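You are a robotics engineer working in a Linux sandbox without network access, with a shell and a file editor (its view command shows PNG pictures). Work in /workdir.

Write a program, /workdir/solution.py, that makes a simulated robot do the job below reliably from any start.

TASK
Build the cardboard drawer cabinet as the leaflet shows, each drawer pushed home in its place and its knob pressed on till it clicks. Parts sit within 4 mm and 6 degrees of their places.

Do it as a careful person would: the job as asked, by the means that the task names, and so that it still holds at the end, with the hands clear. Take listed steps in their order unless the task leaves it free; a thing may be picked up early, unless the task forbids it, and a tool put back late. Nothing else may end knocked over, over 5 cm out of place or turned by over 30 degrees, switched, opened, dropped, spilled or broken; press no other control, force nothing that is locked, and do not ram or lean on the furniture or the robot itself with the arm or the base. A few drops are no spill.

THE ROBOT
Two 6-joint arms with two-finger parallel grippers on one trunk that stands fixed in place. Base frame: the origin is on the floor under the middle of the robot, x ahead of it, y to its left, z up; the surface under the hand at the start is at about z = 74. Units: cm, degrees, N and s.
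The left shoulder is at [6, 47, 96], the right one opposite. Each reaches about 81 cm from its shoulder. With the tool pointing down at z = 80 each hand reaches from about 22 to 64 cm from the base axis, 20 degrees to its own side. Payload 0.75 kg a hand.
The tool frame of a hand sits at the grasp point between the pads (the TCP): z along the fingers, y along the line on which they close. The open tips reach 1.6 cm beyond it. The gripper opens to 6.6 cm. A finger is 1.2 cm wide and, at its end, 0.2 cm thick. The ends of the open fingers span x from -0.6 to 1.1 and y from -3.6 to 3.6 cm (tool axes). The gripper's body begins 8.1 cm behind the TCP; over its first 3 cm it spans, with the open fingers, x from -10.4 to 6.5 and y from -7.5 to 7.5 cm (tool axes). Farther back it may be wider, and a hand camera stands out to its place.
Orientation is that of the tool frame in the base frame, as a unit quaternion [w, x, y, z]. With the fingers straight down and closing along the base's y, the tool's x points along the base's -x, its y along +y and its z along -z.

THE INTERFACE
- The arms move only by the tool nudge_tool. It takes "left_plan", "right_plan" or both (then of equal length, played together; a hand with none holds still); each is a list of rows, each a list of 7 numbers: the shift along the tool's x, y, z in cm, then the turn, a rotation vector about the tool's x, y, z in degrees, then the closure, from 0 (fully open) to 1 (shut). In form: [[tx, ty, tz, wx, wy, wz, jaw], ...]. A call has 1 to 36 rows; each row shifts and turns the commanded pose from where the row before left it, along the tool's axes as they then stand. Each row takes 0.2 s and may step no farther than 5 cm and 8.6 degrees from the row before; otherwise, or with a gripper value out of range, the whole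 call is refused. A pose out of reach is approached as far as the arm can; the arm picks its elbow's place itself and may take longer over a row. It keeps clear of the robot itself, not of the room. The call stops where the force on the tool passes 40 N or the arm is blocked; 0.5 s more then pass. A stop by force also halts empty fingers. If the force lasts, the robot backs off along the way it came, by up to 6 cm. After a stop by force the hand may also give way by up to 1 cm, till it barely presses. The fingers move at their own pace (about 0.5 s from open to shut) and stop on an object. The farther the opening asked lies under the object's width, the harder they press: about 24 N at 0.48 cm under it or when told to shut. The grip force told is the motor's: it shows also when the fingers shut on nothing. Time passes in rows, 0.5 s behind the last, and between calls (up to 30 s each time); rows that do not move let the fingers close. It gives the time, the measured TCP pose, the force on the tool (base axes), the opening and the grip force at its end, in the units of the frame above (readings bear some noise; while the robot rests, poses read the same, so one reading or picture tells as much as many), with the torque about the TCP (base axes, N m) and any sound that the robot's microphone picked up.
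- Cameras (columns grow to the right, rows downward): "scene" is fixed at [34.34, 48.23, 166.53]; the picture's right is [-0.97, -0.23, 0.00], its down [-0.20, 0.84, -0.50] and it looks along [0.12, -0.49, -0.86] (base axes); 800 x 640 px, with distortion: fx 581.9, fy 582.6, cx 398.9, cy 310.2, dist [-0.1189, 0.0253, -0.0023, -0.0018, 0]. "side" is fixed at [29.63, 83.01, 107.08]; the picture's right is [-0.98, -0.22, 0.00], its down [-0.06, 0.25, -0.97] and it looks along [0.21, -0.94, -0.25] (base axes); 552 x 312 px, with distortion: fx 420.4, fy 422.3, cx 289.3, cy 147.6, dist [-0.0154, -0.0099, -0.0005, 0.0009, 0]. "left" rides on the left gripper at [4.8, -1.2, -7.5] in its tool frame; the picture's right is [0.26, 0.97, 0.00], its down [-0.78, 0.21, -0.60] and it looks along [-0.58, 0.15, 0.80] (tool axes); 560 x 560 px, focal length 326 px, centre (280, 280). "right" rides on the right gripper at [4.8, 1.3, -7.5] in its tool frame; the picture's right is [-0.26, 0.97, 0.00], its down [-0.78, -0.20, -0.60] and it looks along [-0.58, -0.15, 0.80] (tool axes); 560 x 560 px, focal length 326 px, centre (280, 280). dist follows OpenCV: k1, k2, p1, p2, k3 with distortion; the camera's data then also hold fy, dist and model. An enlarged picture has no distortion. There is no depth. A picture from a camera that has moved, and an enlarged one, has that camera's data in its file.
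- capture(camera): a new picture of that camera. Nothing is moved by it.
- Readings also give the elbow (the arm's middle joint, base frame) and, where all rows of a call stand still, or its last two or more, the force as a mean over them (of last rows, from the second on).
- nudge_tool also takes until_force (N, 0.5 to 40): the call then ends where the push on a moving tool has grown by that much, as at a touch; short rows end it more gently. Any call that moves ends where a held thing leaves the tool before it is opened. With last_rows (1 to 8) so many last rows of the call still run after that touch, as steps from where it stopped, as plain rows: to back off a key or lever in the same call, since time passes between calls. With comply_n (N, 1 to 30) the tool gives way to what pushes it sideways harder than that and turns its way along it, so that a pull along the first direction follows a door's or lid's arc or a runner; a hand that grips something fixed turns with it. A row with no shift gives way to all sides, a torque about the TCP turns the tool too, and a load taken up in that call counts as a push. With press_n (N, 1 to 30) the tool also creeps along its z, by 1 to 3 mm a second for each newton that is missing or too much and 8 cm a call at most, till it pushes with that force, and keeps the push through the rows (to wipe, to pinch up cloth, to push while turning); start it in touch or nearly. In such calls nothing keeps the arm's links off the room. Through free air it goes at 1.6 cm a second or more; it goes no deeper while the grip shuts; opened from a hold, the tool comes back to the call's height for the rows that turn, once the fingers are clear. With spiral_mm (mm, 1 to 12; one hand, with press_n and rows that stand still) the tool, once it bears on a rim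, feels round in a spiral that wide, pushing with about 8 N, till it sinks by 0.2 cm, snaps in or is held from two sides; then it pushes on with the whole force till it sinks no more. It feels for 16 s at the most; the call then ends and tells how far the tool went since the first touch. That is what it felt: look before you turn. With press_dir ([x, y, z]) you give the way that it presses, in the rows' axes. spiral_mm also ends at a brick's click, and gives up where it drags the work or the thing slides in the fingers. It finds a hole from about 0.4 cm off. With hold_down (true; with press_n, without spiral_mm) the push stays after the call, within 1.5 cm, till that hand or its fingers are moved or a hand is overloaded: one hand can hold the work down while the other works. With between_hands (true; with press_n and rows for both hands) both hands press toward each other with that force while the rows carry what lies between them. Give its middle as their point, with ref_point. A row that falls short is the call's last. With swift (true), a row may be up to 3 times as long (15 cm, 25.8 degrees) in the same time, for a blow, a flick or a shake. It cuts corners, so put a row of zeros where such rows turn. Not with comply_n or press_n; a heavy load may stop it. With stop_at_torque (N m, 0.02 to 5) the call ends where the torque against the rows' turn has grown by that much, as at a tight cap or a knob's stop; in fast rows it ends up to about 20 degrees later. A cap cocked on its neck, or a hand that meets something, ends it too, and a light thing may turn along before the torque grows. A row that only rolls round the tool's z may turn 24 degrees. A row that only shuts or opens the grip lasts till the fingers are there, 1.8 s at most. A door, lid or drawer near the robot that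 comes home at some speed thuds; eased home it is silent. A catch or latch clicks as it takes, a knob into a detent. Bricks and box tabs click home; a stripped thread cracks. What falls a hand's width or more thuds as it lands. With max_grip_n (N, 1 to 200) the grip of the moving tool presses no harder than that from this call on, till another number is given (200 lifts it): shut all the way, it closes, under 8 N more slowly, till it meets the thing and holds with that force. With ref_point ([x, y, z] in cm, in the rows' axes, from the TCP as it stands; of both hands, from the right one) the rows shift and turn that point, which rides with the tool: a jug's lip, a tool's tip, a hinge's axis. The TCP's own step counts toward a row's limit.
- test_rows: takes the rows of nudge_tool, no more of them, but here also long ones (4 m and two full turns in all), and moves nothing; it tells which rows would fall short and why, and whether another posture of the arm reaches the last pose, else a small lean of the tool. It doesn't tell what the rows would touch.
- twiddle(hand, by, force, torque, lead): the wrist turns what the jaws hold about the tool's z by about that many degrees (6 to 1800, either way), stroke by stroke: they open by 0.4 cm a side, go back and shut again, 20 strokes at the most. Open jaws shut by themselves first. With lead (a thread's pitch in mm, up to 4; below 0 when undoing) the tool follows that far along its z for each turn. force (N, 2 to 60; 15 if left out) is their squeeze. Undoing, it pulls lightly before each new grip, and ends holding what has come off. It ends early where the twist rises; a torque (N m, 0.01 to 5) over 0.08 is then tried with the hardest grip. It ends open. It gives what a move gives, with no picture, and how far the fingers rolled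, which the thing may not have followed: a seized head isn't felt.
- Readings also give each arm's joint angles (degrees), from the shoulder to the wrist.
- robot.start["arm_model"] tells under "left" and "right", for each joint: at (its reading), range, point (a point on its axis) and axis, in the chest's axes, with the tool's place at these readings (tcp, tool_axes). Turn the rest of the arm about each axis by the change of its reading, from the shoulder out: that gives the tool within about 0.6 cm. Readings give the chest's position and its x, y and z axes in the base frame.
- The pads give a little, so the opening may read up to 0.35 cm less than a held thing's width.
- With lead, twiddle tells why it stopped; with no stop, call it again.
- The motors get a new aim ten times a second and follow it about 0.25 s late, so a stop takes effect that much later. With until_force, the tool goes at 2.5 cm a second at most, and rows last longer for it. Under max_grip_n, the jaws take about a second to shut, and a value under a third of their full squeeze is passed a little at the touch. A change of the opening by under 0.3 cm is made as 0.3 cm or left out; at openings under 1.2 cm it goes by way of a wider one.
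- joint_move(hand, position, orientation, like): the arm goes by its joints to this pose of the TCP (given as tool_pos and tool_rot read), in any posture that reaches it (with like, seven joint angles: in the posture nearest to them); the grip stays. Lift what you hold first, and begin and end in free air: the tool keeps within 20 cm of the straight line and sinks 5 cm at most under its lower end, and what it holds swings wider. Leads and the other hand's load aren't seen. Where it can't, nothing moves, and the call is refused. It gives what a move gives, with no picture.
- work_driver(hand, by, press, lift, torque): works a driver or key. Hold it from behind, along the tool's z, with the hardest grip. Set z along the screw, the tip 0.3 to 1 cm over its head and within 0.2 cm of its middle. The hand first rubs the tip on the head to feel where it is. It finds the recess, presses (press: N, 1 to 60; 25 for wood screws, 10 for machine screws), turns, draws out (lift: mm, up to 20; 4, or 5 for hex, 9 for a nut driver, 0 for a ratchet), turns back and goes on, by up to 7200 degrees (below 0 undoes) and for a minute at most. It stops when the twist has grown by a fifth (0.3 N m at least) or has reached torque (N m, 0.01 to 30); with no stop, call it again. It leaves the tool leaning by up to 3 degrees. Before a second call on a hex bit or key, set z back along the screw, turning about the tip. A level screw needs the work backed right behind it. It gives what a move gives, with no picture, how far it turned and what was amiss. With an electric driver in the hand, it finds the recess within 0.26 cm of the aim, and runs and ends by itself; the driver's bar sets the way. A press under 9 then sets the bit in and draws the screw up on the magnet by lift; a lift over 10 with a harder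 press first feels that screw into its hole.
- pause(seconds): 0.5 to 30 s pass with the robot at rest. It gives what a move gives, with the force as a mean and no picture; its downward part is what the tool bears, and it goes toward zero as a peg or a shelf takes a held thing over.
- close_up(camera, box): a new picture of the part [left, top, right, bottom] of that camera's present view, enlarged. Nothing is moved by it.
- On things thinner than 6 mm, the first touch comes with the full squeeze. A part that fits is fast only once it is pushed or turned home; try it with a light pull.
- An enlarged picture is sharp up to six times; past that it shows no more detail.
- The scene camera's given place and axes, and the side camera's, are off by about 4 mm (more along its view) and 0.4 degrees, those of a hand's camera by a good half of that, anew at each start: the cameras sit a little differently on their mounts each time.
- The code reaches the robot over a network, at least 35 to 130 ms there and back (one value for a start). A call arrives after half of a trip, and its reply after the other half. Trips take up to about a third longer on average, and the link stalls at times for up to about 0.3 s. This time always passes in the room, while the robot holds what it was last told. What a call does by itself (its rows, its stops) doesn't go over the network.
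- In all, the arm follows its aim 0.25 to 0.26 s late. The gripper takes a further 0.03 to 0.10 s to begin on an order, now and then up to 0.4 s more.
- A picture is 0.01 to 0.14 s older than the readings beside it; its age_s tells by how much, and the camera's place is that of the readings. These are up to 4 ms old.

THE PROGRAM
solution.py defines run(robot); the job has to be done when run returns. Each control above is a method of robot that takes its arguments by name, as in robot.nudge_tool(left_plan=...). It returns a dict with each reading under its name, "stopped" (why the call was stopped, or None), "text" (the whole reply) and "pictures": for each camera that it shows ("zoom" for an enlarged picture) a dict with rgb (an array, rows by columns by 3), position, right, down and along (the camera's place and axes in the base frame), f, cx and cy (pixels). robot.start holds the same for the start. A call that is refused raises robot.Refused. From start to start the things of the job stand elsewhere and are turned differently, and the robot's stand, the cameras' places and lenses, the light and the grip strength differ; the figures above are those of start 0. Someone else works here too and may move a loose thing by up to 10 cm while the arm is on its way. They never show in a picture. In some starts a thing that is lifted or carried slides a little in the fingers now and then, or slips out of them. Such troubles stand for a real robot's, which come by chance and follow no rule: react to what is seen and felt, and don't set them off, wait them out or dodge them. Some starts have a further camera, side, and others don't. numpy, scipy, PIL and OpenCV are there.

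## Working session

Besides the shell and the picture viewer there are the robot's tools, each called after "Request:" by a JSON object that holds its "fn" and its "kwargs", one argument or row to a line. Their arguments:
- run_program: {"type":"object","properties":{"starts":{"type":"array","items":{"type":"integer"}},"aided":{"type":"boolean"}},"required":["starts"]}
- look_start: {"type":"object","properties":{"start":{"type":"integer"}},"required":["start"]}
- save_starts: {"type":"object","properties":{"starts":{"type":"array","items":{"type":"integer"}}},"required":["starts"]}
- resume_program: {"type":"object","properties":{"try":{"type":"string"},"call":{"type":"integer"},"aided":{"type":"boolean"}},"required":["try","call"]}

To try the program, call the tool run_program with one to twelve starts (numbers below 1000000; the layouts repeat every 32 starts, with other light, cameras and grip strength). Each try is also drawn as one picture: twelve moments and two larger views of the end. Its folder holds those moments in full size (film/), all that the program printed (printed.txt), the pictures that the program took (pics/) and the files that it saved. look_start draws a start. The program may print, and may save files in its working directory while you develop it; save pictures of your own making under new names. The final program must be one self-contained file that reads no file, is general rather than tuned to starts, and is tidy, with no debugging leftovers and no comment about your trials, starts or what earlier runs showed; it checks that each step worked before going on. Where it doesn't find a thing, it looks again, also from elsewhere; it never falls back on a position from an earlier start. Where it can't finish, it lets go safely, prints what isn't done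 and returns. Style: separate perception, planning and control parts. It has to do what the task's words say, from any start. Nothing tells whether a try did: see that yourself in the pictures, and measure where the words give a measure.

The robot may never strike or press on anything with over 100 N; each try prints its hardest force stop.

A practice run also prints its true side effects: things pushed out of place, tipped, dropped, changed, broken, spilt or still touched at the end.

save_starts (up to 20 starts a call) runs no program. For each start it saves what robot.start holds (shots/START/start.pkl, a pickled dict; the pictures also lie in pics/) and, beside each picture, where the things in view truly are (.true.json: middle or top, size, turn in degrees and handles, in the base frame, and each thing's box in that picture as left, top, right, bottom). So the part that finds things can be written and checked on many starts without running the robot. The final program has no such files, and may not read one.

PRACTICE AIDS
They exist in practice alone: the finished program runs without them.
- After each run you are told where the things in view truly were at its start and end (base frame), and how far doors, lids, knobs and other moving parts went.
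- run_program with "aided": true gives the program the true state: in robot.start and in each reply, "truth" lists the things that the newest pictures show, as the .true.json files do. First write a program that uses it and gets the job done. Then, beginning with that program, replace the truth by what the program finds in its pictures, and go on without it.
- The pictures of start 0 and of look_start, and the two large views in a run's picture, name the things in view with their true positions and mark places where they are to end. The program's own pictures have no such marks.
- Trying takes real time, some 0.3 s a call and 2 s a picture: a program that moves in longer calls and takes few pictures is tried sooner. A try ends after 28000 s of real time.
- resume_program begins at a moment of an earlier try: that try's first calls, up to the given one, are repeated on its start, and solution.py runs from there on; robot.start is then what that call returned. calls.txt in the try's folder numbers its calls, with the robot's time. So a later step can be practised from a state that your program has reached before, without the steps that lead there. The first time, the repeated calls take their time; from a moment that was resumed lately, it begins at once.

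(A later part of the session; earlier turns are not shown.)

```bash
cd /workdir; cat src/i_motion.py; cat src/k2_fitting.py
```

```text
from h_control import *  # dev

# =============================================================================
# Control, part 2: moving the true hands
# =============================================================================

STRAINED = spread(0.08, 0.25)


class Setback(Exception):
    """A step did not go as meant; it may be tried again."""


class Motion:
    def __init__(self, world, planner):
        self.world, self.planner = world, planner

    def watch(self, hand, may_stop=False):
        """To follow every move: ends the step if the arm was stopped or a load has got loose."""
        hand.catch_up()
        for holder in self.world.hands.values():
            if holder.load is not None:
                self.check_hold(holder)
        if hand.arm.stopped and not may_stop:
            raise Setback(f"the {hand.side} arm was stopped: {hand.arm.stopped}")

    def check_hold(self, hand):
        thing, opening = hand.load, hand.arm.opening
        if opening < min(hand.slack, EMPTY) or (opening < hand.slack and "left the tool" in (hand.arm.stopped or "")):
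            self.world.forget(thing)
            raise Setback(f"the {thing.kind.name} has slipped out of the {hand.side} hand")
        if opening < hand.slack:
            thing.loosen(carried(spread(0.5, 4), pose(-FINGERTIP) @ thing.local))
            hand.slack, hand.secure = EMPTY, False
            raise Setback(f"the {thing.kind.name} has shifted in the {hand.side} hand")

    def check_room(self, hand, T):
        """Ends the step if, with the hand at T, its body would bump into a part."""
        balls = hand_balls(hand.side, 1.0)
        here, there = Room(self.world.obstacles([hand.load]), None).clearance(placed_balls(np.array([hand.pose, T]), balls[balls[:, 3] > 1.5]))
        if there < min(-0.5, here - 0.15):
            raise Setback(f"the {hand.side} hand has no room")

    def travel(self, hand, path):
        hand.arm.follow([q - hand.parent.offsets for q in path], 0.6 if hand.load is not None and hand.load.kind is PLINTH else 1.0)
        self.watch(hand)
        if hand.arm.adrift:
            hand.arm.realign()
            self.watch(hand)

    def try_to_go(self, hand, angles, opening=None):
        """Takes the hand to a posture on a free path; returns whether it got there."""
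        for _ in range(3):
            path = self.planner.path(hand, angles, max(hand.arm.opening, opening or 0))
            if path is None:
                return False
            if opening is not None:
                hand.arm.closure = 1 - opening / FULL_OPENING
            self.travel(hand, path)
            if np.abs(hand.angles - angles).max() < 5 * DEG:
                return True
        hand.barred.append(angles)
        return False

    def go(self, hand, angles, opening=None):
        """The same, with the other arm moved away if it is in the way."""
        other = self.planner.other(hand)
        taken = Room(other.bodies(), None).clearance(arm_balls(hand, angles, max(hand.arm.opening, opening or 0), hand.load_points))[0] < 1.9
        if (taken and other.load is None) or not self.try_to_go(hand, angles, opening):
            if other.load is None:
                self.park(other)
            if not self.try_to_go(hand, angles, opening):
                raise Setback(f"the {hand.side} arm finds no way")

    def make_room(self, stroke, load=()):
        """Parks the other hand if it is near the stroke's way."""
        other = self.planner.other(stroke.hand)
        if other.load is None and Room(other.bodies(), None).clearance(arm_balls(stroke.hand, stroke.angles, stroke.grasp.opening, load)).min() < 1.9:
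            self.park(other)

    def park(self, hand):
        angles = self.planner.parking(hand)
        if np.abs(hand.angles - angles).max() > 6 * DEG and not self.try_to_go(hand, angles):
            raise Setback(f"the {hand.side} arm finds no way out")

    def readings_along(self, hand, poses):
        path, last = [hand.arm.q], hand.pose
        for T in poses:
            distance, angle = gap_between(last, T)
            for share in np.linspace(0, 1, 2 + int(max(distance, angle / 3)))[1:]:
                path.append(hand.reading_for(blend(last, T, share), path[-1]))
            last = T
        if not np.all(np.isfinite(path)):
            raise Setback(f"a pose is out of the {hand.side} arm's reach")
        return path[1:]

    def glide(self, hand, *poses, pace=0.3, free=True, **options):
        """Moves the hand on straight lines through the poses; free is False if it may touch something."""
        hand.arm.follow(self.readings_along(hand, poses), pace, free, **options)
        self.watch(hand, "until_force" in options)

    def reach(self, hand, T, within, weights=gauge()):
        """Brings the hand to a pose in free air, as exactly as the weights ask."""
        hand.arm.link.refresh()
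        self.check_room(hand, T)
        if np.linalg.norm(weights[:3] @ step_between(hand.pose, T)) > 0.4:
            self.glide(hand, T)
        hand.arm.settle(self.readings_along(hand, [T])[-1], within, weights)
        self.watch(hand)

    @contextlib.contextmanager
    def pushing(self, hand, point):
        """For a hand whose point (tool axes) touches something: a function that pushes with a force and tells whether the hand stayed.
        The push is let off at the end."""
        arm, touching, start = hand.arm, hand.arm.q, apply(hand.pose, point)

        def push(force):
            arm.bear(touching, arm.torques_for(force, hand.angles, point))
            hand.loosen(STRAINED)
            self.watch(hand, True)
            return not arm.stopped and np.linalg.norm(apply(hand.pose, point) - start) < 1.8

        try:
            yield push
        finally:
            self.relax(hand)
            hand.loosen(9 * STRAINED)

    def relax(self, hand):
        """Lets the arm rest where it is, so that it pushes no more."""
        hand.arm.bear(hand.arm.q, np.zeros(6))
        hand.catch_up()

    def grip(self, hand, opening, **options):
        hand.arm.grip(opening, **options)
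        self.watch(hand)
from k_skills import *  # dev

# =============================================================================
# Control, part 5: fitting the parts into the cabinet
# =============================================================================

# How far (x, y, z, degrees) a part can be from its place and yet be seated. A drawer may still have to be pushed home.
SEATED = {BACK: (0.36, 1.0, 0.36, 6.5), WALL: (0.36, 0.65, 0.36, 4.5), DECK: (0.4, 0.45, 0.33, 4.0), ROOF: (0.8, 1.3, 0.28, 4.0)}
SEATED |= {kind: (0.4, 5.4, 0.38, 4.5) for kind in DRAWERS.values()}
HOLDING_FORCES, PRESSING_FORCES = (16, 22, 25), (3, 5, 7, 9, 11, 13, 15)
FEELING_SPOTS = [0.07 * math.sqrt(n) * rotation(Y * n * 137.5 * DEG) @ X for n in range(12)]
MOST_RACKING, HOME = 0.9, 0.27


class Insertion:
    """A held part on its way into its place. Points are shifts from that place, in its host's axes."""

    def __init__(self, thing, place, host, stroke, cameras):
        self.thing, self.place, self.host, self.stroke, self.cameras = thing, place, host, stroke, cameras
        self.hand, self.landmarks, self.spots = stroke.hand, None, itertools.cycle(FEELING_SPOTS)
        self.look, self.gate, self.release = np.array(stroke.entry[1:])
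        self.way = np.rint(unit(self.release - self.gate))
        ahead = apply(stroke.part, thing.kind.points) @ self.way
        self.front = thing.kind.points[ahead > ahead.max() - 0.5].mean(0)

    @property
    def direction(self):
        return self.host.pose[:3, :3] @ self.way

    @property
    def gauge(self):
        """What counts when aiming: where the part's leading end is across the way."""
        return gauge(apply(self.thing.local, self.front), np.clip(0.7 * self.thing.shape.radius, 1.5, 6), self.direction @ self.hand.pose[:3, :3])

    def tool_at(self, point):
        return self.host.pose @ pose(point) @ self.stroke.part @ inverse(self.thing.local)

    def miss(self, point):
        """The shift that would bring the part's leading end to the point."""
        return point + apply(self.stroke.part - inverse(self.host.pose) @ self.thing.pose, self.front)

    def across(self, shift):
        return shift - (shift @ self.way) * self.way

    def short_of(self, point):
        """How far the part, or one end of it, is still short of the point."""
        points = self.thing.kind.points
        return np.max((apply(pose(point) @ self.stroke.part, points) - apply(inverse(self.host.pose) @ self.thing.pose, points)) @ self.way)


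class Skills(Handling):
    def look_at_work(self, cameras, *things):
        """New views of the things, with the cabinet's frame measured in them."""
        world = self.world
        views = self.eyes.shots(cameras, things)
        found = [self.eyes.measure(views, world.plinth, shifting_leeway(world.plinth))]
        found += [self.eyes.measure(views, part, leeway_of(part)) for part in world.frame()]
        if found[0] is False and not any(found):
            world.plinth.misses += 1
            raise Setback("the cabinet is not where it was")
        return views

    def has_given_way(self, landmarks):
        return np.linalg.norm(self.world.landmarks() - landmarks, axis=1).max() > 0.55

    def compare(self, hand, host, cameras, slide=0.04, swing=0.5):
        """Measures the held part and what it goes onto in the same pictures."""
        hand.load.loosen(grip_doubt(hand.load, slide, swing, 0.4 * swing))
        views = self.look_at_work(cameras, hand.load, host)
        if host.kind in DRAWERS.values():
            self.eyes.measure(views, host, leeway_of(host))
        if not self.measure_load(hand, views):
            self.study_load(hand)

    def post_watcher(self, stroke, thing, T):
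        """Brings the other hand to where it sees a part at T, at the stroke's end; returns the cameras to work with."""
        watcher = self.planner.other(stroke.hand)
        angles = self.planner.watching(watcher, stroke, thing, T)
        if angles is not None and (np.abs(angles - watcher.angles).max() < DEG or self.motion.try_to_go(watcher, angles, FULL_OPENING)):
            return [watcher.side, stroke.hand.side]
        self.motion.park(watcher)
        return [stroke.hand.side, *self.eyes.fixed]

    def line_up(self, thing, place, stroke):
        """Brings the part before its place, on a stroke for the way that it really lies in the fingers."""
        hand, world, host = stroke.hand, self.world, self.world.host_of(place)
        for _ in range(3):
            self.motion.go(hand, stroke.angles[0])
            cameras = self.post_watcher(stroke, thing, host.pose @ pose(stroke.entry[2]) @ stroke.part)
            thing.certain = thing.certain if thing.kind is ROOF else thing.kind in (WALL, BACK, KNOB)
            self.compare(hand, host, cameras + self.eyes.fixed, 0.1, 1.2)
            thing.certain = True
            held = replace(hand.grasp, pose=inverse(thing.local))
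            strokes = list(itertools.islice(fittings(hand, place, host.pose, world.obstacles([thing]), world.table, [held]), 12))
            if not strokes:
                break
            stroke = min(strokes, key=lambda stroke: stroke.cost + 3 * np.abs(stroke.angles[0] - hand.angles).max())
            distance, angle = gap_between(hand.pose, hand.arm.kinematics.tool(stroke.angles[0]))
            if distance < 2.5 and angle < 12:
                return Insertion(thing, place, host, stroke, cameras)
        raise Setback(f"the {thing.kind.name} does not go in as it is held")

    def aim(self, insertion, point, within=0.07):
        """Brings the part to a point in free air, and looks again as long as that takes more than a small correction."""
        hand = insertion.hand
        for _ in range(3):
            self.compare(hand, insertion.host, insertion.cameras)
            T, front = insertion.tool_at(point()), apply(insertion.thing.local, insertion.front)
            astray = np.linalg.norm(np.cross(apply(T, front) - apply(hand.pose, front), insertion.direction))
            self.motion.reach(hand, T, within, insertion.gauge)
            if astray < 4 * within:
                break
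        insertion.landmarks = self.world.landmarks()

    def advance(self, insertion, point):
        """Moves the part, sideways first, on to a point, touching as it may, and measures where it has got to."""
        sideways = insertion.across(insertion.miss(point))
        first = [insertion.tool_at(point - 0.8 * (insertion.miss(point) - sideways))] if np.linalg.norm(sideways) > 0.15 else []
        self.motion.check_room(insertion.hand, insertion.tool_at(point))
        self.motion.glide(insertion.hand, *first, insertion.tool_at(point), pace=0.12, free=False)
        self.world.jostle([insertion.host])
        self.compare(insertion.hand, insertion.host, insertion.cameras + ["scene"], 0.12, 2.0)

    def work_in(self, insertion, point, slack=0.3, tries=3):
        """Advances the part to a point. Where it is caught, it is eased back toward its way and a little beyond.
        Returns whether it got there without shoving the cabinet."""
        ease = np.zeros(3)
        for n in range(tries):
            self.advance(insertion, point + ease + 0.2 * n * insertion.way)
            if self.has_given_way(insertion.landmarks):
                break
            if insertion.miss(point) @ insertion.way < slack:
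                return True
            ease = np.clip(ease + 0.6 * insertion.across(insertion.miss(point)), -0.35, 0.35)
        return False

    def lean_of_back(self):
        """How far the back's top edge stands off its line."""
        back = self.world.part_at("back")
        corners = apply(back.local, back.shape.vertices)
        return Y * (corners[corners[:, 2] > UPPER_FLOOR, 1].mean() - BACK_LINE)

    def lower(self, insertion):
        """Sets a wall or the back into its slot. Once well between the rails, it sinks home by itself when let go."""
        gate, release = insertion.gate, insertion.release
        self.aim(insertion, lambda: gate)
        if not self.work_in(insertion, gate - 1.05 * Z, 0.35):
            return False
        self.work_in(insertion, release - 0.12 * Z, 0.4, 2)
        return insertion.short_of(release) < gate[2] - 0.7

    def cover(self, insertion):
        """Sets the deck or the roof on the walls. The roof first catches the back's top edge and then sets it upright."""
        gate, release, is_roof = insertion.gate, insertion.release, insertion.thing.kind is ROOF
        self.aim(insertion, lambda: gate + is_roof * self.lean_of_back())
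        if not self.work_in(insertion, gate - 0.95 * Z + is_roof * self.lean_of_back()):
            return False
        self.work_in(insertion, release - 0.12 * Z, 0.3, 2)
        return insertion.short_of(release) < 0.45

    def slide(self, insertion):
        """Guides a drawer between its rails, a little above the floor, and sets it down part of the way in."""
        gate, release = insertion.gate, insertion.release
        self.aim(insertion, lambda: gate)
        self.aim(insertion, lambda: gate + (0, 1.0, -0.1))
        if not all(self.work_in(insertion, gate + (0, depth, -0.15)) for depth in (2.0, 2.9, 4.2)):
            return False
        self.advance(insertion, release + 0.15 * Z)
        return insertion.short_of(release) < 1.2

    def press(self, insertion):
        """Puts a knob on its peg and, with the cabinet held down ever more firmly, presses it till it snaps home."""
        hand, knob, link = insertion.hand, insertion.thing, insertion.hand.arm.link
        snaps = link.snaps
        if not any(self.offer(insertion, next(insertion.spots)) or link.snaps > snaps for _ in range(4)):
            return False
        for firmness in HOLDING_FORCES:
            if link.snaps > snaps or insertion.short_of(insertion.release) > PEG_LENGTH - 0.05:
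                break
            with self.holding_down(insertion, firmness), self.motion.pushing(hand, apply(knob.local, insertion.front)) as push:
                for force in PRESSING_FORCES:
                    if not push(force * insertion.direction) or link.snaps > snaps:
                        break
            insertion.cameras = [hand.side]
            if link.snaps == snaps:
                self.follow_cabinet(insertion)
        return link.snaps > snaps

    def follow_cabinet(self, insertion):
        """Sets a knob square on its peg again after the cabinet may have given way."""
        world, knob = self.world, insertion.thing
        world.plinth.loosen(resting_doubt(PLINTH, world.plinth.pose, 0.5, 3, 0, 0))
        insertion.cameras = self.post_watcher(insertion.stroke, knob, knob.pose)
        self.compare(insertion.hand, insertion.host, insertion.cameras + self.eyes.fixed, 0.12, 2.0)
        self.advance(insertion, insertion.release - max(insertion.short_of(insertion.release), 0.1) * insertion.way)

    def offer(self, insertion, spot):
        """Creeps up to the peg with a knob, off the line by the spot; returns whether the knob went on.
        The steps are short because the waist lags behind the other joints."""
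        hand, start = insertion.hand, insertion.gate + spot - 0.3 * Y
        self.aim(insertion, lambda: start, 0.05)
        for depth in (-1.2, -1.05, -0.93, -0.83):
            self.motion.glide(hand, insertion.tool_at(spot + depth * Y), pace=0.1)
        self.motion.reach(hand, insertion.tool_at(spot - 0.83 * Y), 0.05, insertion.gauge)
        for depth in (-0.74, -0.65, -0.54):
            self.motion.glide(hand, insertion.tool_at(spot + depth * Y), pace=0.1, free=False)
        self.advance(insertion, -0.36 * Y - insertion.across(insertion.miss(np.zeros(3))))
        centred = np.linalg.norm(insertion.across(insertion.miss(np.zeros(3)))) < 0.13
        if insertion.short_of(insertion.release) < PEG_LENGTH - (0.05 if centred else 0.13):
            return True
        self.motion.glide(hand, insertion.tool_at(start), pace=0.12, free=False)
        return False

    @contextlib.contextmanager
    def holding_down(self, insertion, force):
        """Lets the other hand's shut fingers press on the roof."""
        hand, roof = self.planner.other(insertion.hand), self.world.part_at("roof")
        stroke = self.planner.holding(hand, roof, insertion.thing.middle)
        if stroke is None or not self.motion.try_to_go(hand, stroke.angles[0], 0.0):
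            raise Setback("the cabinet cannot be held down")
        self.look_at_work([hand.side], roof)
        T = roof.pose @ stroke.grasp.pose
        self.motion.glide(hand, lifted(T, 1.0 * Z))
        self.motion.glide(hand, lifted(T, -0.3 * Z), pace=0.1, free=False)
        try:
            with self.motion.pushing(hand, FINGERTIP) as push:
                if not all(push(-share * force * Z) for share in (0.4, 1.0)):
                    raise Setback("the hand does not stay on the roof")
                yield
        finally:
            self.motion.glide(hand, lifted(hand.pose, 1.5 * Z), hand.arm.kinematics.tool(stroke.angles[0]), free=False)

    def withdraw(self, insertion):
        """Takes the part straight back out."""
        hand, inside = insertion.hand, (insertion.release - insertion.gate) @ insertion.way - insertion.short_of(insertion.release)
        self.motion.glide(hand, lifted(hand.pose, -(max(inside, 0) + 0.5) * insertion.direction), pace=0.15, free=False)

    def leave(self, insertion):
        insertion.thing.detach(insertion.host, np.zeros((6, 6)))
        self.let_go(insertion.hand)
        self.back_off(insertion.hand)

    def fit(self, thing, place, stroke):
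        insertion = self.line_up(thing, place, stroke)
        hand, look, gate = insertion.hand, insertion.look, insertion.gate
        insert = {WALL: self.lower, BACK: self.lower, DECK: self.cover, ROOF: self.cover, KNOB: self.press}.get(thing.kind, self.slide)
        for _ in range(3):
            self.motion.glide(hand, insertion.tool_at(look), insertion.tool_at((look + gate) / 2))
            try:
                if insert(insertion):
                    break
            except Setback:
                self.withdraw(insertion)
                raise
            self.withdraw(insertion)
            if self.world.racking() > MOST_RACKING:
                raise Setback(f"the {thing.kind.name} racks the cabinet")
        else:
            thing.certain = thing.kind not in (DECK, ROOF)
            raise Setback(f"the {thing.kind.name} does not go in")
        self.leave(insertion)
        self.inspect(thing, place, insertion.stroke.part, insertion.cameras)

    def inspect(self, thing, place, T, cameras):
        """Measures a part that was let go in the cabinet. It counts as built if it lies at T, or is a drawer on its way there."""
        world, host, middle = self.world, self.world.host_of(place), pose(thing.shape.middle)
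        world.jostle([host])
        thing.reset(host, shift(y=((thing.local - T) @ middle)[1, 3]) @ T, carried(spread(0.12, 1.5), inverse(middle)))
        leeway = carried(spread(0.6, 7), inverse(middle))
        found = self.eyes.measure(self.look_at_work(cameras + self.eyes.fixed, thing, host), thing, leeway)
        off = np.abs([*((thing.local - T) @ middle)[:3, 3], gap_between(T, thing.local)[1]])
        if thing.kind in SEATED and not (found and np.all(off < SEATED[thing.kind])):
            thing.detach(None, leeway / 9)
            thing.place, thing.misses = None, 0 if found else 1
            raise Setback(f"the {place.name} does not sit in its place")
        thing.place, thing.firm = place, thing.kind in (WALL, KNOB)
        if thing.firm:
            thing.reset(host, T, np.zeros((6, 6)))
        world.rebuild()

    def push_home(self, drawer):
        """Pushes a drawer on its knob, or with a fingertip on either side of its peg, till it is home and no farther."""
        world, place, host, short = self.world, drawer.place, drawer.parent, max(-offset_of(drawer)[1], 0.6)
        pushing = replace(place, entries=[[(0, -short - 3.5, 1.0), (0, -short - 2, 0), (0, -short - 1, 0), (0, 0, 0)]])
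        grasps = KNOB_PUSHES if world.firm_on(drawer) else PUSHES
        self.clear_way(drawer, pushing, grasps)
        options = [next(fittings(hand, pushing, host.pose, world.obstacles([drawer, *world.firm_on(drawer)]), world.table, grasps), None) for hand in world.hands.values()]
        stroke = min(filter(None, options), key=lambda stroke: stroke.cost + np.abs(stroke.angles[0] - stroke.hand.angles).max(), default=None)
        if stroke is None:
            raise Setback(f"no hand can push the {place.name} home")
        hand = stroke.hand

        def tool_at(point):
            return host.pose @ pose(point) @ place.pose @ stroke.grasp.pose

        def still_out():
            if not self.eyes.measure(self.look_at_work(cameras, drawer, host), drawer, leeway_of(drawer)):
                raise Setback(f"the {place.name} is not to be seen")
            return protrusion(drawer)

        self.motion.go(hand, stroke.angles[0], stroke.grasp.opening)
        cameras = self.post_watcher(stroke, drawer, drawer.pose)
        for point in pushing.entries[0][1:3]:
            still_out()
            self.motion.reach(hand, tool_at(point), 0.12)
        T, landmarks, left = tool_at(-0.55 * Y), world.landmarks(), math.inf
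        for _ in range(5):
            self.motion.glide(hand, T, pace=0.12, free=False)
            touched = (inverse(host.pose) @ hand.pose @ inverse(stroke.grasp.pose) - place.pose)[1, 3]
            drawer.local = shift(y=max(min(touched, 0) - offset_of(drawer)[1], 0)) @ drawer.local
            world.jostle([drawer])
            left, before = still_out(), left
            if left < 0.15 or before - 0.04 < left < HOME or self.has_given_way(landmarks):
                break
            T = lifted(hand.pose, (left - 0.03) * host.pose[:3, 1])
        self.back_off(hand)
        self.inspect(drawer, place, place.pose, cameras)

    def straighten(self, roof):
        """Takes the roof by its handle and shifts it to its place, which also sets the back upright."""
        world, place = self.world, roof.place
        self.empty_hands()
        handles = [grasp for grasp in ROOF.grasps if grasp.pose[2, 3] > 2]
        stroke = cheapest(picks(hand, ROOF, roof.pose, world.obstacles([roof]), world.table, handles) for hand in world.hands.values())
        if stroke is None:
            raise Setback("no hand can take the roof's handle")
        hand, grasp = stroke.hand, stroke.grasp
        self.motion.go(hand, stroke.angles[0], grasp.opening)
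        cameras = self.post_watcher(stroke, roof, roof.pose)
        for distance in (2.5, 0.0):
            self.look_at_work(cameras, roof)
            self.motion.reach(hand, roof.pose @ grasp.pose @ shift(z=-distance), 0.12)
        self.close_on(hand, roof, grasp)
        roof.place = None
        insertion = Insertion(roof, place, world.plinth, replace(stroke, part=place.pose, entry=place.entries[0]), cameras)
        self.compare(hand, world.plinth, cameras, 0.1, 1.2)
        ease = 0.12 * Z
        for _ in range(4):
            self.advance(insertion, insertion.release + ease)
            miss = insertion.across(insertion.miss(insertion.release))
            if np.linalg.norm(miss) < 0.16:
                break
            ease = np.clip(ease + 0.8 * miss, -0.9, 0.9)
        self.motion.relax(hand)
        self.leave(insertion)
        self.inspect(roof, place, place.pose, cameras)

    def look_over(self):
        """Measures the frame and the drawers once more, from afar and from the front."""
        world, plinth = self.world, self.world.plinth
        drawers = [thing for thing in world.built() if thing.kind in DRAWERS.values()]
        unseen = world.frame() + drawers
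        self.scout.clear_view()
        world.jostle(drawers)
        for hand in world.hands.values():
            toward = heading(-plinth.pose[:3, 1]) + (-50 if hand.side == "left" else 50)
            angles = self.planner.viewpoint(hand, apply(plinth.pose, (0, -3, 8)), 28, (toward - 15, toward, toward + 15), (30, 40, 50))
            cameras = [hand.side] if angles is not None and self.motion.try_to_go(hand, angles) else []
            views = self.look_at_work(cameras + self.eyes.fixed, plinth, *world.frame())
            found = {thing: self.eyes.measure(views, thing, 2 * leeway_of(thing)) for thing in world.frame() + drawers}
            unseen = [thing for thing in unseen if found[thing] is False]
            self.motion.park(hand)
        if unseen:
            raise Setback(f"the {unseen[0].place.name} is not in its place")
```

```bash
cd /workdir; cat src/g_planner.py | head -280
```

```text
from e2_eyes import *  # dev

# =============================================================================
# Planning, part 1: free space, postures and paths
# Joint angles here are the true ones.
# =============================================================================

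PLATFORM_FRONT, PLATFORM_TOP, FARTHEST = 16.5, 83.5, 78.0
TRAVEL_MARGIN, MOTOR_END, MOTOR_ROOM = 2.0, np.array([-9.2, 0, -11.0]), 4.3


class Room:
    """What an arm has to keep clear of: shapes, the table, the robot's own stand and the room's wall."""

    def __init__(self, obstacles, table, floor=TRAY_TOP, margin=0.0):
        self.obstacles = [(shape, inverse(T), apply(T, shape.middle)) for shape, T in obstacles]
        self.table, self.floor, self.margin = table, floor, margin

    def clearance(self, balls):
        """For each set of balls its least distance from everything, as far as the travel margin."""
        centres, radii = balls[..., :3].reshape(-1, 3), balls[..., 3].ravel() + self.margin
        free = np.full(len(radii), TRAVEL_MARGIN)
        if self.table is not None:
            x, y, z = centres.T
            fixed = [z - self.floor, y - self.table.right, FARTHEST - x, np.maximum(x - PLATFORM_FRONT, z - PLATFORM_TOP)]
            free = np.minimum(free, np.min(fixed, axis=0) - radii)
        low, high = centres.min(0), centres.max(0)
        for shape, back, middle in self.obstacles:
            if np.linalg.norm(middle - middle.clip(low, high)) < shape.radius + radii.max() + TRAVEL_MARGIN:
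                local = apply(back, centres)
                near = np.flatnonzero(np.maximum(local - shape.high, shape.low - local).max(1) - radii < free)
                if len(near):
                    free[near] = np.minimum(free[near], shape.clearance(local[near]) - radii[near])
        return free.reshape(balls.shape[:-1]).min(-1)


def placed_balls(poses, balls):
    centres = np.einsum("mij,nj->mni", poses[:, :3, :3], balls[:, :3]) + poses[:, None, :3, 3]
    return np.concatenate([centres, np.broadcast_to(balls[:, 3:], (*centres.shape[:2], 1))], axis=2)


def arm_balls(hand, angles, opening, load=()):
    """For each posture the balls round the hand, the forearm and the load's points (tool axes)."""
    poses, joints, _ = hand.arm.kinematics.chain(np.atleast_2d(angles))
    own = np.vstack([hand_balls(hand.side, round(opening, 1)), np.pad(np.reshape(load, (-1, 3)), ((0, 0), (0, 1)))])
    forearm = joints[:, 2, None] + np.linspace(0, 0.85, 6)[:, None] * (joints[:, 3] - joints[:, 2])[:, None]
    return np.concatenate([placed_balls(poses, own), np.pad(forearm, ((0, 0), (0, 0), (0, 1)), constant_values=3.8)], axis=1)


def swept_balls(side, poses, opening):
    """The hand's balls along straight lines between tool poses of one orientation."""
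    places = np.concatenate([np.linspace(a, b, 2 + int(np.linalg.norm(b - a) / 0.8)) for a, b in itertools.pairwise(poses[:, :3, 3])])
    steps = np.repeat(poses[:1], len(places), axis=0)
    steps[:, :3, 3] = places
    return placed_balls(steps, hand_balls(side, round(opening, 1)))


def strain(hand, angles):
    """How awkward postures are: near a joint's end, with a straight wrist or with much roll; inf where impossible."""
    reading = angles - hand.parent.offsets
    slack = np.minimum(reading - JOINT_LOW, JOINT_HIGH - reading) / DEG
    cost = (np.maximum(1 - slack / 18, 0) ** 2).sum(-1) + np.maximum(2 - np.abs(reading[..., 4]) / (11 * DEG), 0) ** 2
    cost += 0.4 * (reading[..., 3] / (90 * DEG)) ** 2 + 0.1 * (reading[..., 5] / (90 * DEG)) ** 2 + 0.2 * (reading[..., 4] < 0)
    for barred in hand.barred:
        cost = np.where(np.abs(angles - barred).max(-1) < 7 * DEG, np.inf, cost)
    return np.where(np.nan_to_num(slack.min(-1), nan=-1) > 0, cost, np.inf)


def postures(hand, poses):
    """For ways of a few tool poses each (..., k, 4, 4): the angles at each pose, and the way's strain.
    The robot keeps the gripper's motor well away from its stand."""
    angles = np.stack([hand.arm.kinematics.solve(poses, flipped) for flipped in (False, True)])
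    jumps = np.nan_to_num(np.abs(np.diff(angles, axis=-2))).max((-1, -2), initial=0) > 60 * DEG
    motor = poses[..., :3, :3] @ MOTOR_END + poses[..., :3, 3]
    cramped = np.maximum(motor[..., 0] - PLATFORM_FRONT, motor[..., 2] - PLATFORM_TOP).min(-1) < MOTOR_ROOM
    costs = np.where(jumps | cramped, np.inf, strain(hand, angles).max(-1))
    return np.where((costs[0] <= costs[1])[..., None, None], angles[0], angles[1]), costs.min(0)


def grow_path(start, goal, passable, detours):
    """Postures that join the start to the goal: from both a tree grows toward the detours until they meet. None if they don't."""
    def distance(a, b):
        return np.linalg.norm((a - b) * [1, 1, 0.8, 0.4, 0.5, 0.3])

    trees = [[start]], [[goal]]
    for n, q in enumerate(detours):
        branch = min(trees[n % 2], key=lambda branch: distance(branch[-1], q))
        q = q + (branch[-1] - q) * max(1 - 25 * DEG / max(distance(branch[-1], q), DEG), 0)
        if passable(branch[-1], q):
            trees[n % 2].append(branch + [q])
            for other in sorted(trees[1 - n % 2], key=lambda other: distance(other[-1], q))[:2]:
                if passable(q, other[-1]):
                    return (branch + [q] + other[::-1])[:: -1 if n % 2 else 1]
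    return None


def find_path(hand, room, start, goal, opening, load, margin):
    """Postures after the start that lead to the goal on straight joint moves; None if there is no such path.
    It keeps the margin from everything, except near ends that have less."""
    kinematics = hand.arm.kinematics
    ends = kinematics.tool([start, goal])
    at_ends = room.clearance(arm_balls(hand, [start, goal], opening, load))

    def is_free(angles):
        away = np.linalg.norm(kinematics.tool(angles)[:, None, :3, 3] - ends[:, :3, 3], axis=2)
        needed = np.minimum(margin, (at_ends - 0.25 + 0.09 * margin * np.maximum(away - 1.5, 0)).min(1))
        return np.all(room.clearance(arm_balls(hand, angles, opening, load)) >= needed)

    def passable(a, b):
        angles = np.linspace(a, b, 2 + int((np.abs(b - a) * [55, 55, 45, 20, 25, 12]).sum() / 1.6))
        return is_free(angles[::-7]) and is_free(angles)

    def detours():
        """Postures for the start's side and the goal's by turns: first plain ways out, then ever wilder ones."""
        rng = np.random.default_rng(0)
        for back, up in ((0, 4), (4, 2), (0, 9), (4, 8), (9, 3), (9, 9), (3, 16)):
            for T, q in zip(ends, (start, goal)):
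                out = kinematics.nearest(lifted(T @ shift(z=-back), (0, 0, up)), q)
                yield out if np.all((out > JOINT_LOW) & (out < JOINT_HIGH)) else q - 1.5 * up * DEG * np.eye(6)[1]
        for scatter in np.linspace(0.3, 2.0, 500):
            q = start + rng.uniform() * (goal - start) + scatter * DEG * (rng.normal(size=6) * [20, 14, 18, 20, 24, 25] - [0, 18, 0, 0, 0, 0])
            q = np.clip(q, JOINT_LOW + 3 * DEG, JOINT_HIGH - 3 * DEG)
            if kinematics.tool(q)[0, 3] < max(*ends[:, 0, 3], 54) + 3:
                yield q

    path = [start, goal] if passable(start, goal) else grow_path(start, goal, passable, detours())
    if path is None:
        return None
    shortened = [0]
    while shortened[-1] < len(path) - 1:
        last = shortened[-1]
        shortened.append(next(n for n in range(len(path) - 1, last, -1) if n == last + 1 or passable(path[last], path[n])))
    return [path[n] for n in shortened[1:]]


# =============================================================================
# Planning, part 2: which hand takes a part how, and by which route it gets to its place
# =============================================================================

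HOVER, HANDOVER_COST, REGRASP_COST = 5.0, 4.0, 6.0
LIFTING_REACH = 52.0  # with the wrist farther out, the shoulder can hardly lift the plinth


@dataclass(eq=False)
class Stroke:
    """A hand's straight way to a grasp on a part that is at a pose, with the joint angles at the way's points."""

    hand: Hand
    grasp: Grasp
    part: np.ndarray
    angles: np.ndarray
    cost: float
    entry: list = None
    lift: float = 0.0


@dataclass(eq=False)
class Step:
    """One move of a route: "pick", "hand over" (with the giver's stroke first), "put down" or "fit"."""

    action: str
    strokes: list

    @property
    def cost(self):
        return sum(stroke.cost for stroke in self.strokes)


def cheapest(options):
    """Of several series of strokes, each with its best first, the best stroke of all; None if there is none."""
    return min(filter(None, (next(strokes, None) for strokes in options)), key=lambda stroke: stroke.cost, default=None)


def tightness(clearance):
    return math.inf if clearance < 0.05 else 2.0 * max(1 - clearance / 0.7, 0) ** 2


def lift_for(kind, T, obstacles):
    """How far a part has to go straight up to be clear of its neighbours."""
    points = apply(T, kind.points)
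    tops = [points[:, 2].min() + 2.0]
    for shape, other in obstacles:
        corners = apply(other, shape.vertices)
        if np.linalg.norm(points[:, None, :2] - corners[::1 + len(corners) // 40, :2], axis=2).min() < 4.5:
            tops.append(corners[:, 2].max())
    return min(max(tops) - points[:, 2].min() + 1.5, 7.5)


def picks(hand, kind, T, obstacles, table, grasps=None, give=0.0):
    """The strokes by which the hand can take up a part that rests at T, the least strained first. It may brush other things by give."""
    grasps = grasps or kind.grasps
    lift = lift_for(kind, T, obstacles)
    at = T @ np.array([grasp.pose for grasp in grasps])
    ways = np.stack([at @ shift(z=-HOVER), at, shift(z=lift) @ at], axis=1)
    angles, costs = postures(hand, ways)
    costs += [grasp.cost for grasp in grasps]
    if kind is PLINTH:
        costs += (np.fmax(hand.arm.kinematics.stretch(angles[:, 1]) - LIFTING_REACH, 0) / 3) ** 2
    floor = min(apply(T, kind.shape.vertices)[:, 2].min(), TRAY_TOP) - 0.1
    room, own = Room(obstacles, table, floor, -give), Room([(kind.shape, T)], None)
    for i in np.argsort(costs)[: np.isfinite(costs).sum()]:
        if placed_balls(at[i : i + 1], hand_balls(hand.side, 1.0))[0, :, 2].min() < floor - give:
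            continue
        coming, going = swept_balls(hand.side, ways[i, :2], grasps[i].opening), swept_balls(hand.side, ways[i, 1:], grasps[i].width)
        clearance = room.clearance(np.concatenate([coming, going])).min()
        if clearance > 0.05 and own.clearance(coming).min() > -0.07 and room.clearance(arm_balls(hand, angles[i], 1.0)[:, -6:]).min() > 0:
            yield Stroke(hand, grasps[i], T, angles[i], costs[i] + tightness(clearance), lift=lift)


def fittings(hand, place, base, obstacles, table, grasps=None):
    """The strokes by which the hand can bring a part into its place on a host at base, the least strained first."""
    kind = place.kind
    options = list(itertools.product(range(len(place.entries)), kind.symmetries if grasps else kind.symmetries[:1], grasps or kind.grasps))
    at = np.array([place.pose @ S @ grasp.pose for _, S, grasp in options])
    shifts = np.array([[pose(point) for point in entry] for entry in place.entries])[[n for n, _, _ in options]]
    ways = base @ shifts @ at[:, None]
    ways = np.concatenate([ways, ways[:, -1:] @ shift(z=-HOVER)], axis=1)
    angles, costs = postures(hand, ways)
    costs += [grasp.cost + 0.7 * n for n, _, grasp in options]
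    room = Room(obstacles, table, TRAY_TOP - 0.2)
    for i in np.argsort(costs)[: np.isfinite(costs).sum()]:
        n, S, grasp = options[i]
        clearance = room.clearance(swept_balls(hand.side, ways[i, -2:], grasp.opening)).min()
        if clearance > 0.05:
            clearance = min(clearance, room.clearance(swept_balls(hand.side, ways[i, :-1], grasp.width)).min())
        if clearance > 0.05 and room.clearance(arm_balls(hand, angles[i], 1.0)[:, -6:]).min() > 0:
            for S, twin in [(S, grasp)] if grasps else kind.twins[grasp]:
                yield Stroke(hand, twin, place.pose @ S, angles[i], costs[i] + tightness(clearance), entry=place.entries[n])


def touched(things, balls):
    return [thing for thing in things if Room([(thing.kind.shape, thing.pose)], None).clearance(balls) < 0.1]


def in_the_way_in(things, place, base):
    """Those of the things that a part would brush on its way into its place on a host at base."""
    return touched(things, np.pad(apply(base, place.sweep), ((0, 0), (0, 1)), constant_values=0.7))


@functools.cache
def turns_in_air():
    ups = [v for v in itertools.product((-1, 0, 1), repeat=3) if any(v)]
    tipped = [inverse(frame((0, 0, 0), up, np.cross(up, (0.3, 0.5, 0.8)))) for up in ups]
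    return np.array([turn(Z, yaw) @ T for T in tipped for yaw in range(0, 360, 24)])


@functools.lru_cache(maxsize=4000)
def link_costs(kind, grasp):
    """Rough costs of getting from a grasp to each of the kind's grasps: in the air, and by way of the table."""
    relative = inverse(grasp.pose) @ kind.grasp_poses
    apart = np.degrees(np.arccos(relative[:, 2, 2].clip(-1, 1)))
    in_air = np.where(apart > 50, HANDOVER_COST + ((apart - 115) / 70) ** 2, np.inf)
    giver = Room([(hand_shape(round(opening, 1)), np.eye(4)) for opening in (grasp.width, grasp.opening)] + [(CAMERA_SHAPE, np.eye(4))], None)
    for opening in {other.opening for other in kind.grasps}:
        same = np.flatnonzero(np.isfinite(in_air) & [other.opening == opening for other in kind.grasps])
        if len(same):
            clearances = giver.clearance(placed_balls(relative[same], hand_balls("right", round(opening - 0.7, 1))))
            in_air[same] += [tightness(c / 2) for c in clearances]
    by_table = np.full(len(relative), np.inf)
    for rest in steady_rests(kind):
        first, second = np.degrees(np.arccos(-(rest @ grasp.pose)[2, 2].clip(-1, 1))), np.degrees(np.arccos(-(rest @ kind.grasp_poses)[:, 2, 2].clip(-1, 1)))
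        if first < 76:
            by_table = np.minimum(by_table, np.where(second < 76, REGRASP_COST + (first / 50) ** 2 + (second / 50) ** 2, np.inf))
    return in_air + kind.grasp_costs, by_table + kind.grasp_costs


def steady_rests(kind):
    """The ways in which a part can be left: not a panel on its edge, not a knob on its side, and not the back where it can't be pinched."""
    level = {WALL: 0, KNOB: 2}.get(kind)
    return [rest for rest in kind.rests if kind is not BACK and (level is None or abs(rest[2, level]) > 0.9)]


def hanging(kind, grasp):
    """The pose in which a part hangs straight under the hand, as close over the origin of a level top as the fingers allow."""
    T = turn(X, 180) @ inverse(grasp.pose)
    lowest = min(apply(T, kind.shape.vertices)[:, 2].min(), -FINGERTIP[2] - 0.7)
    return shift(*-apply(T, kind.shape.middle)[:2], -lowest) @ T


def eyes_round(target, distance, azimuths, elevations):
```

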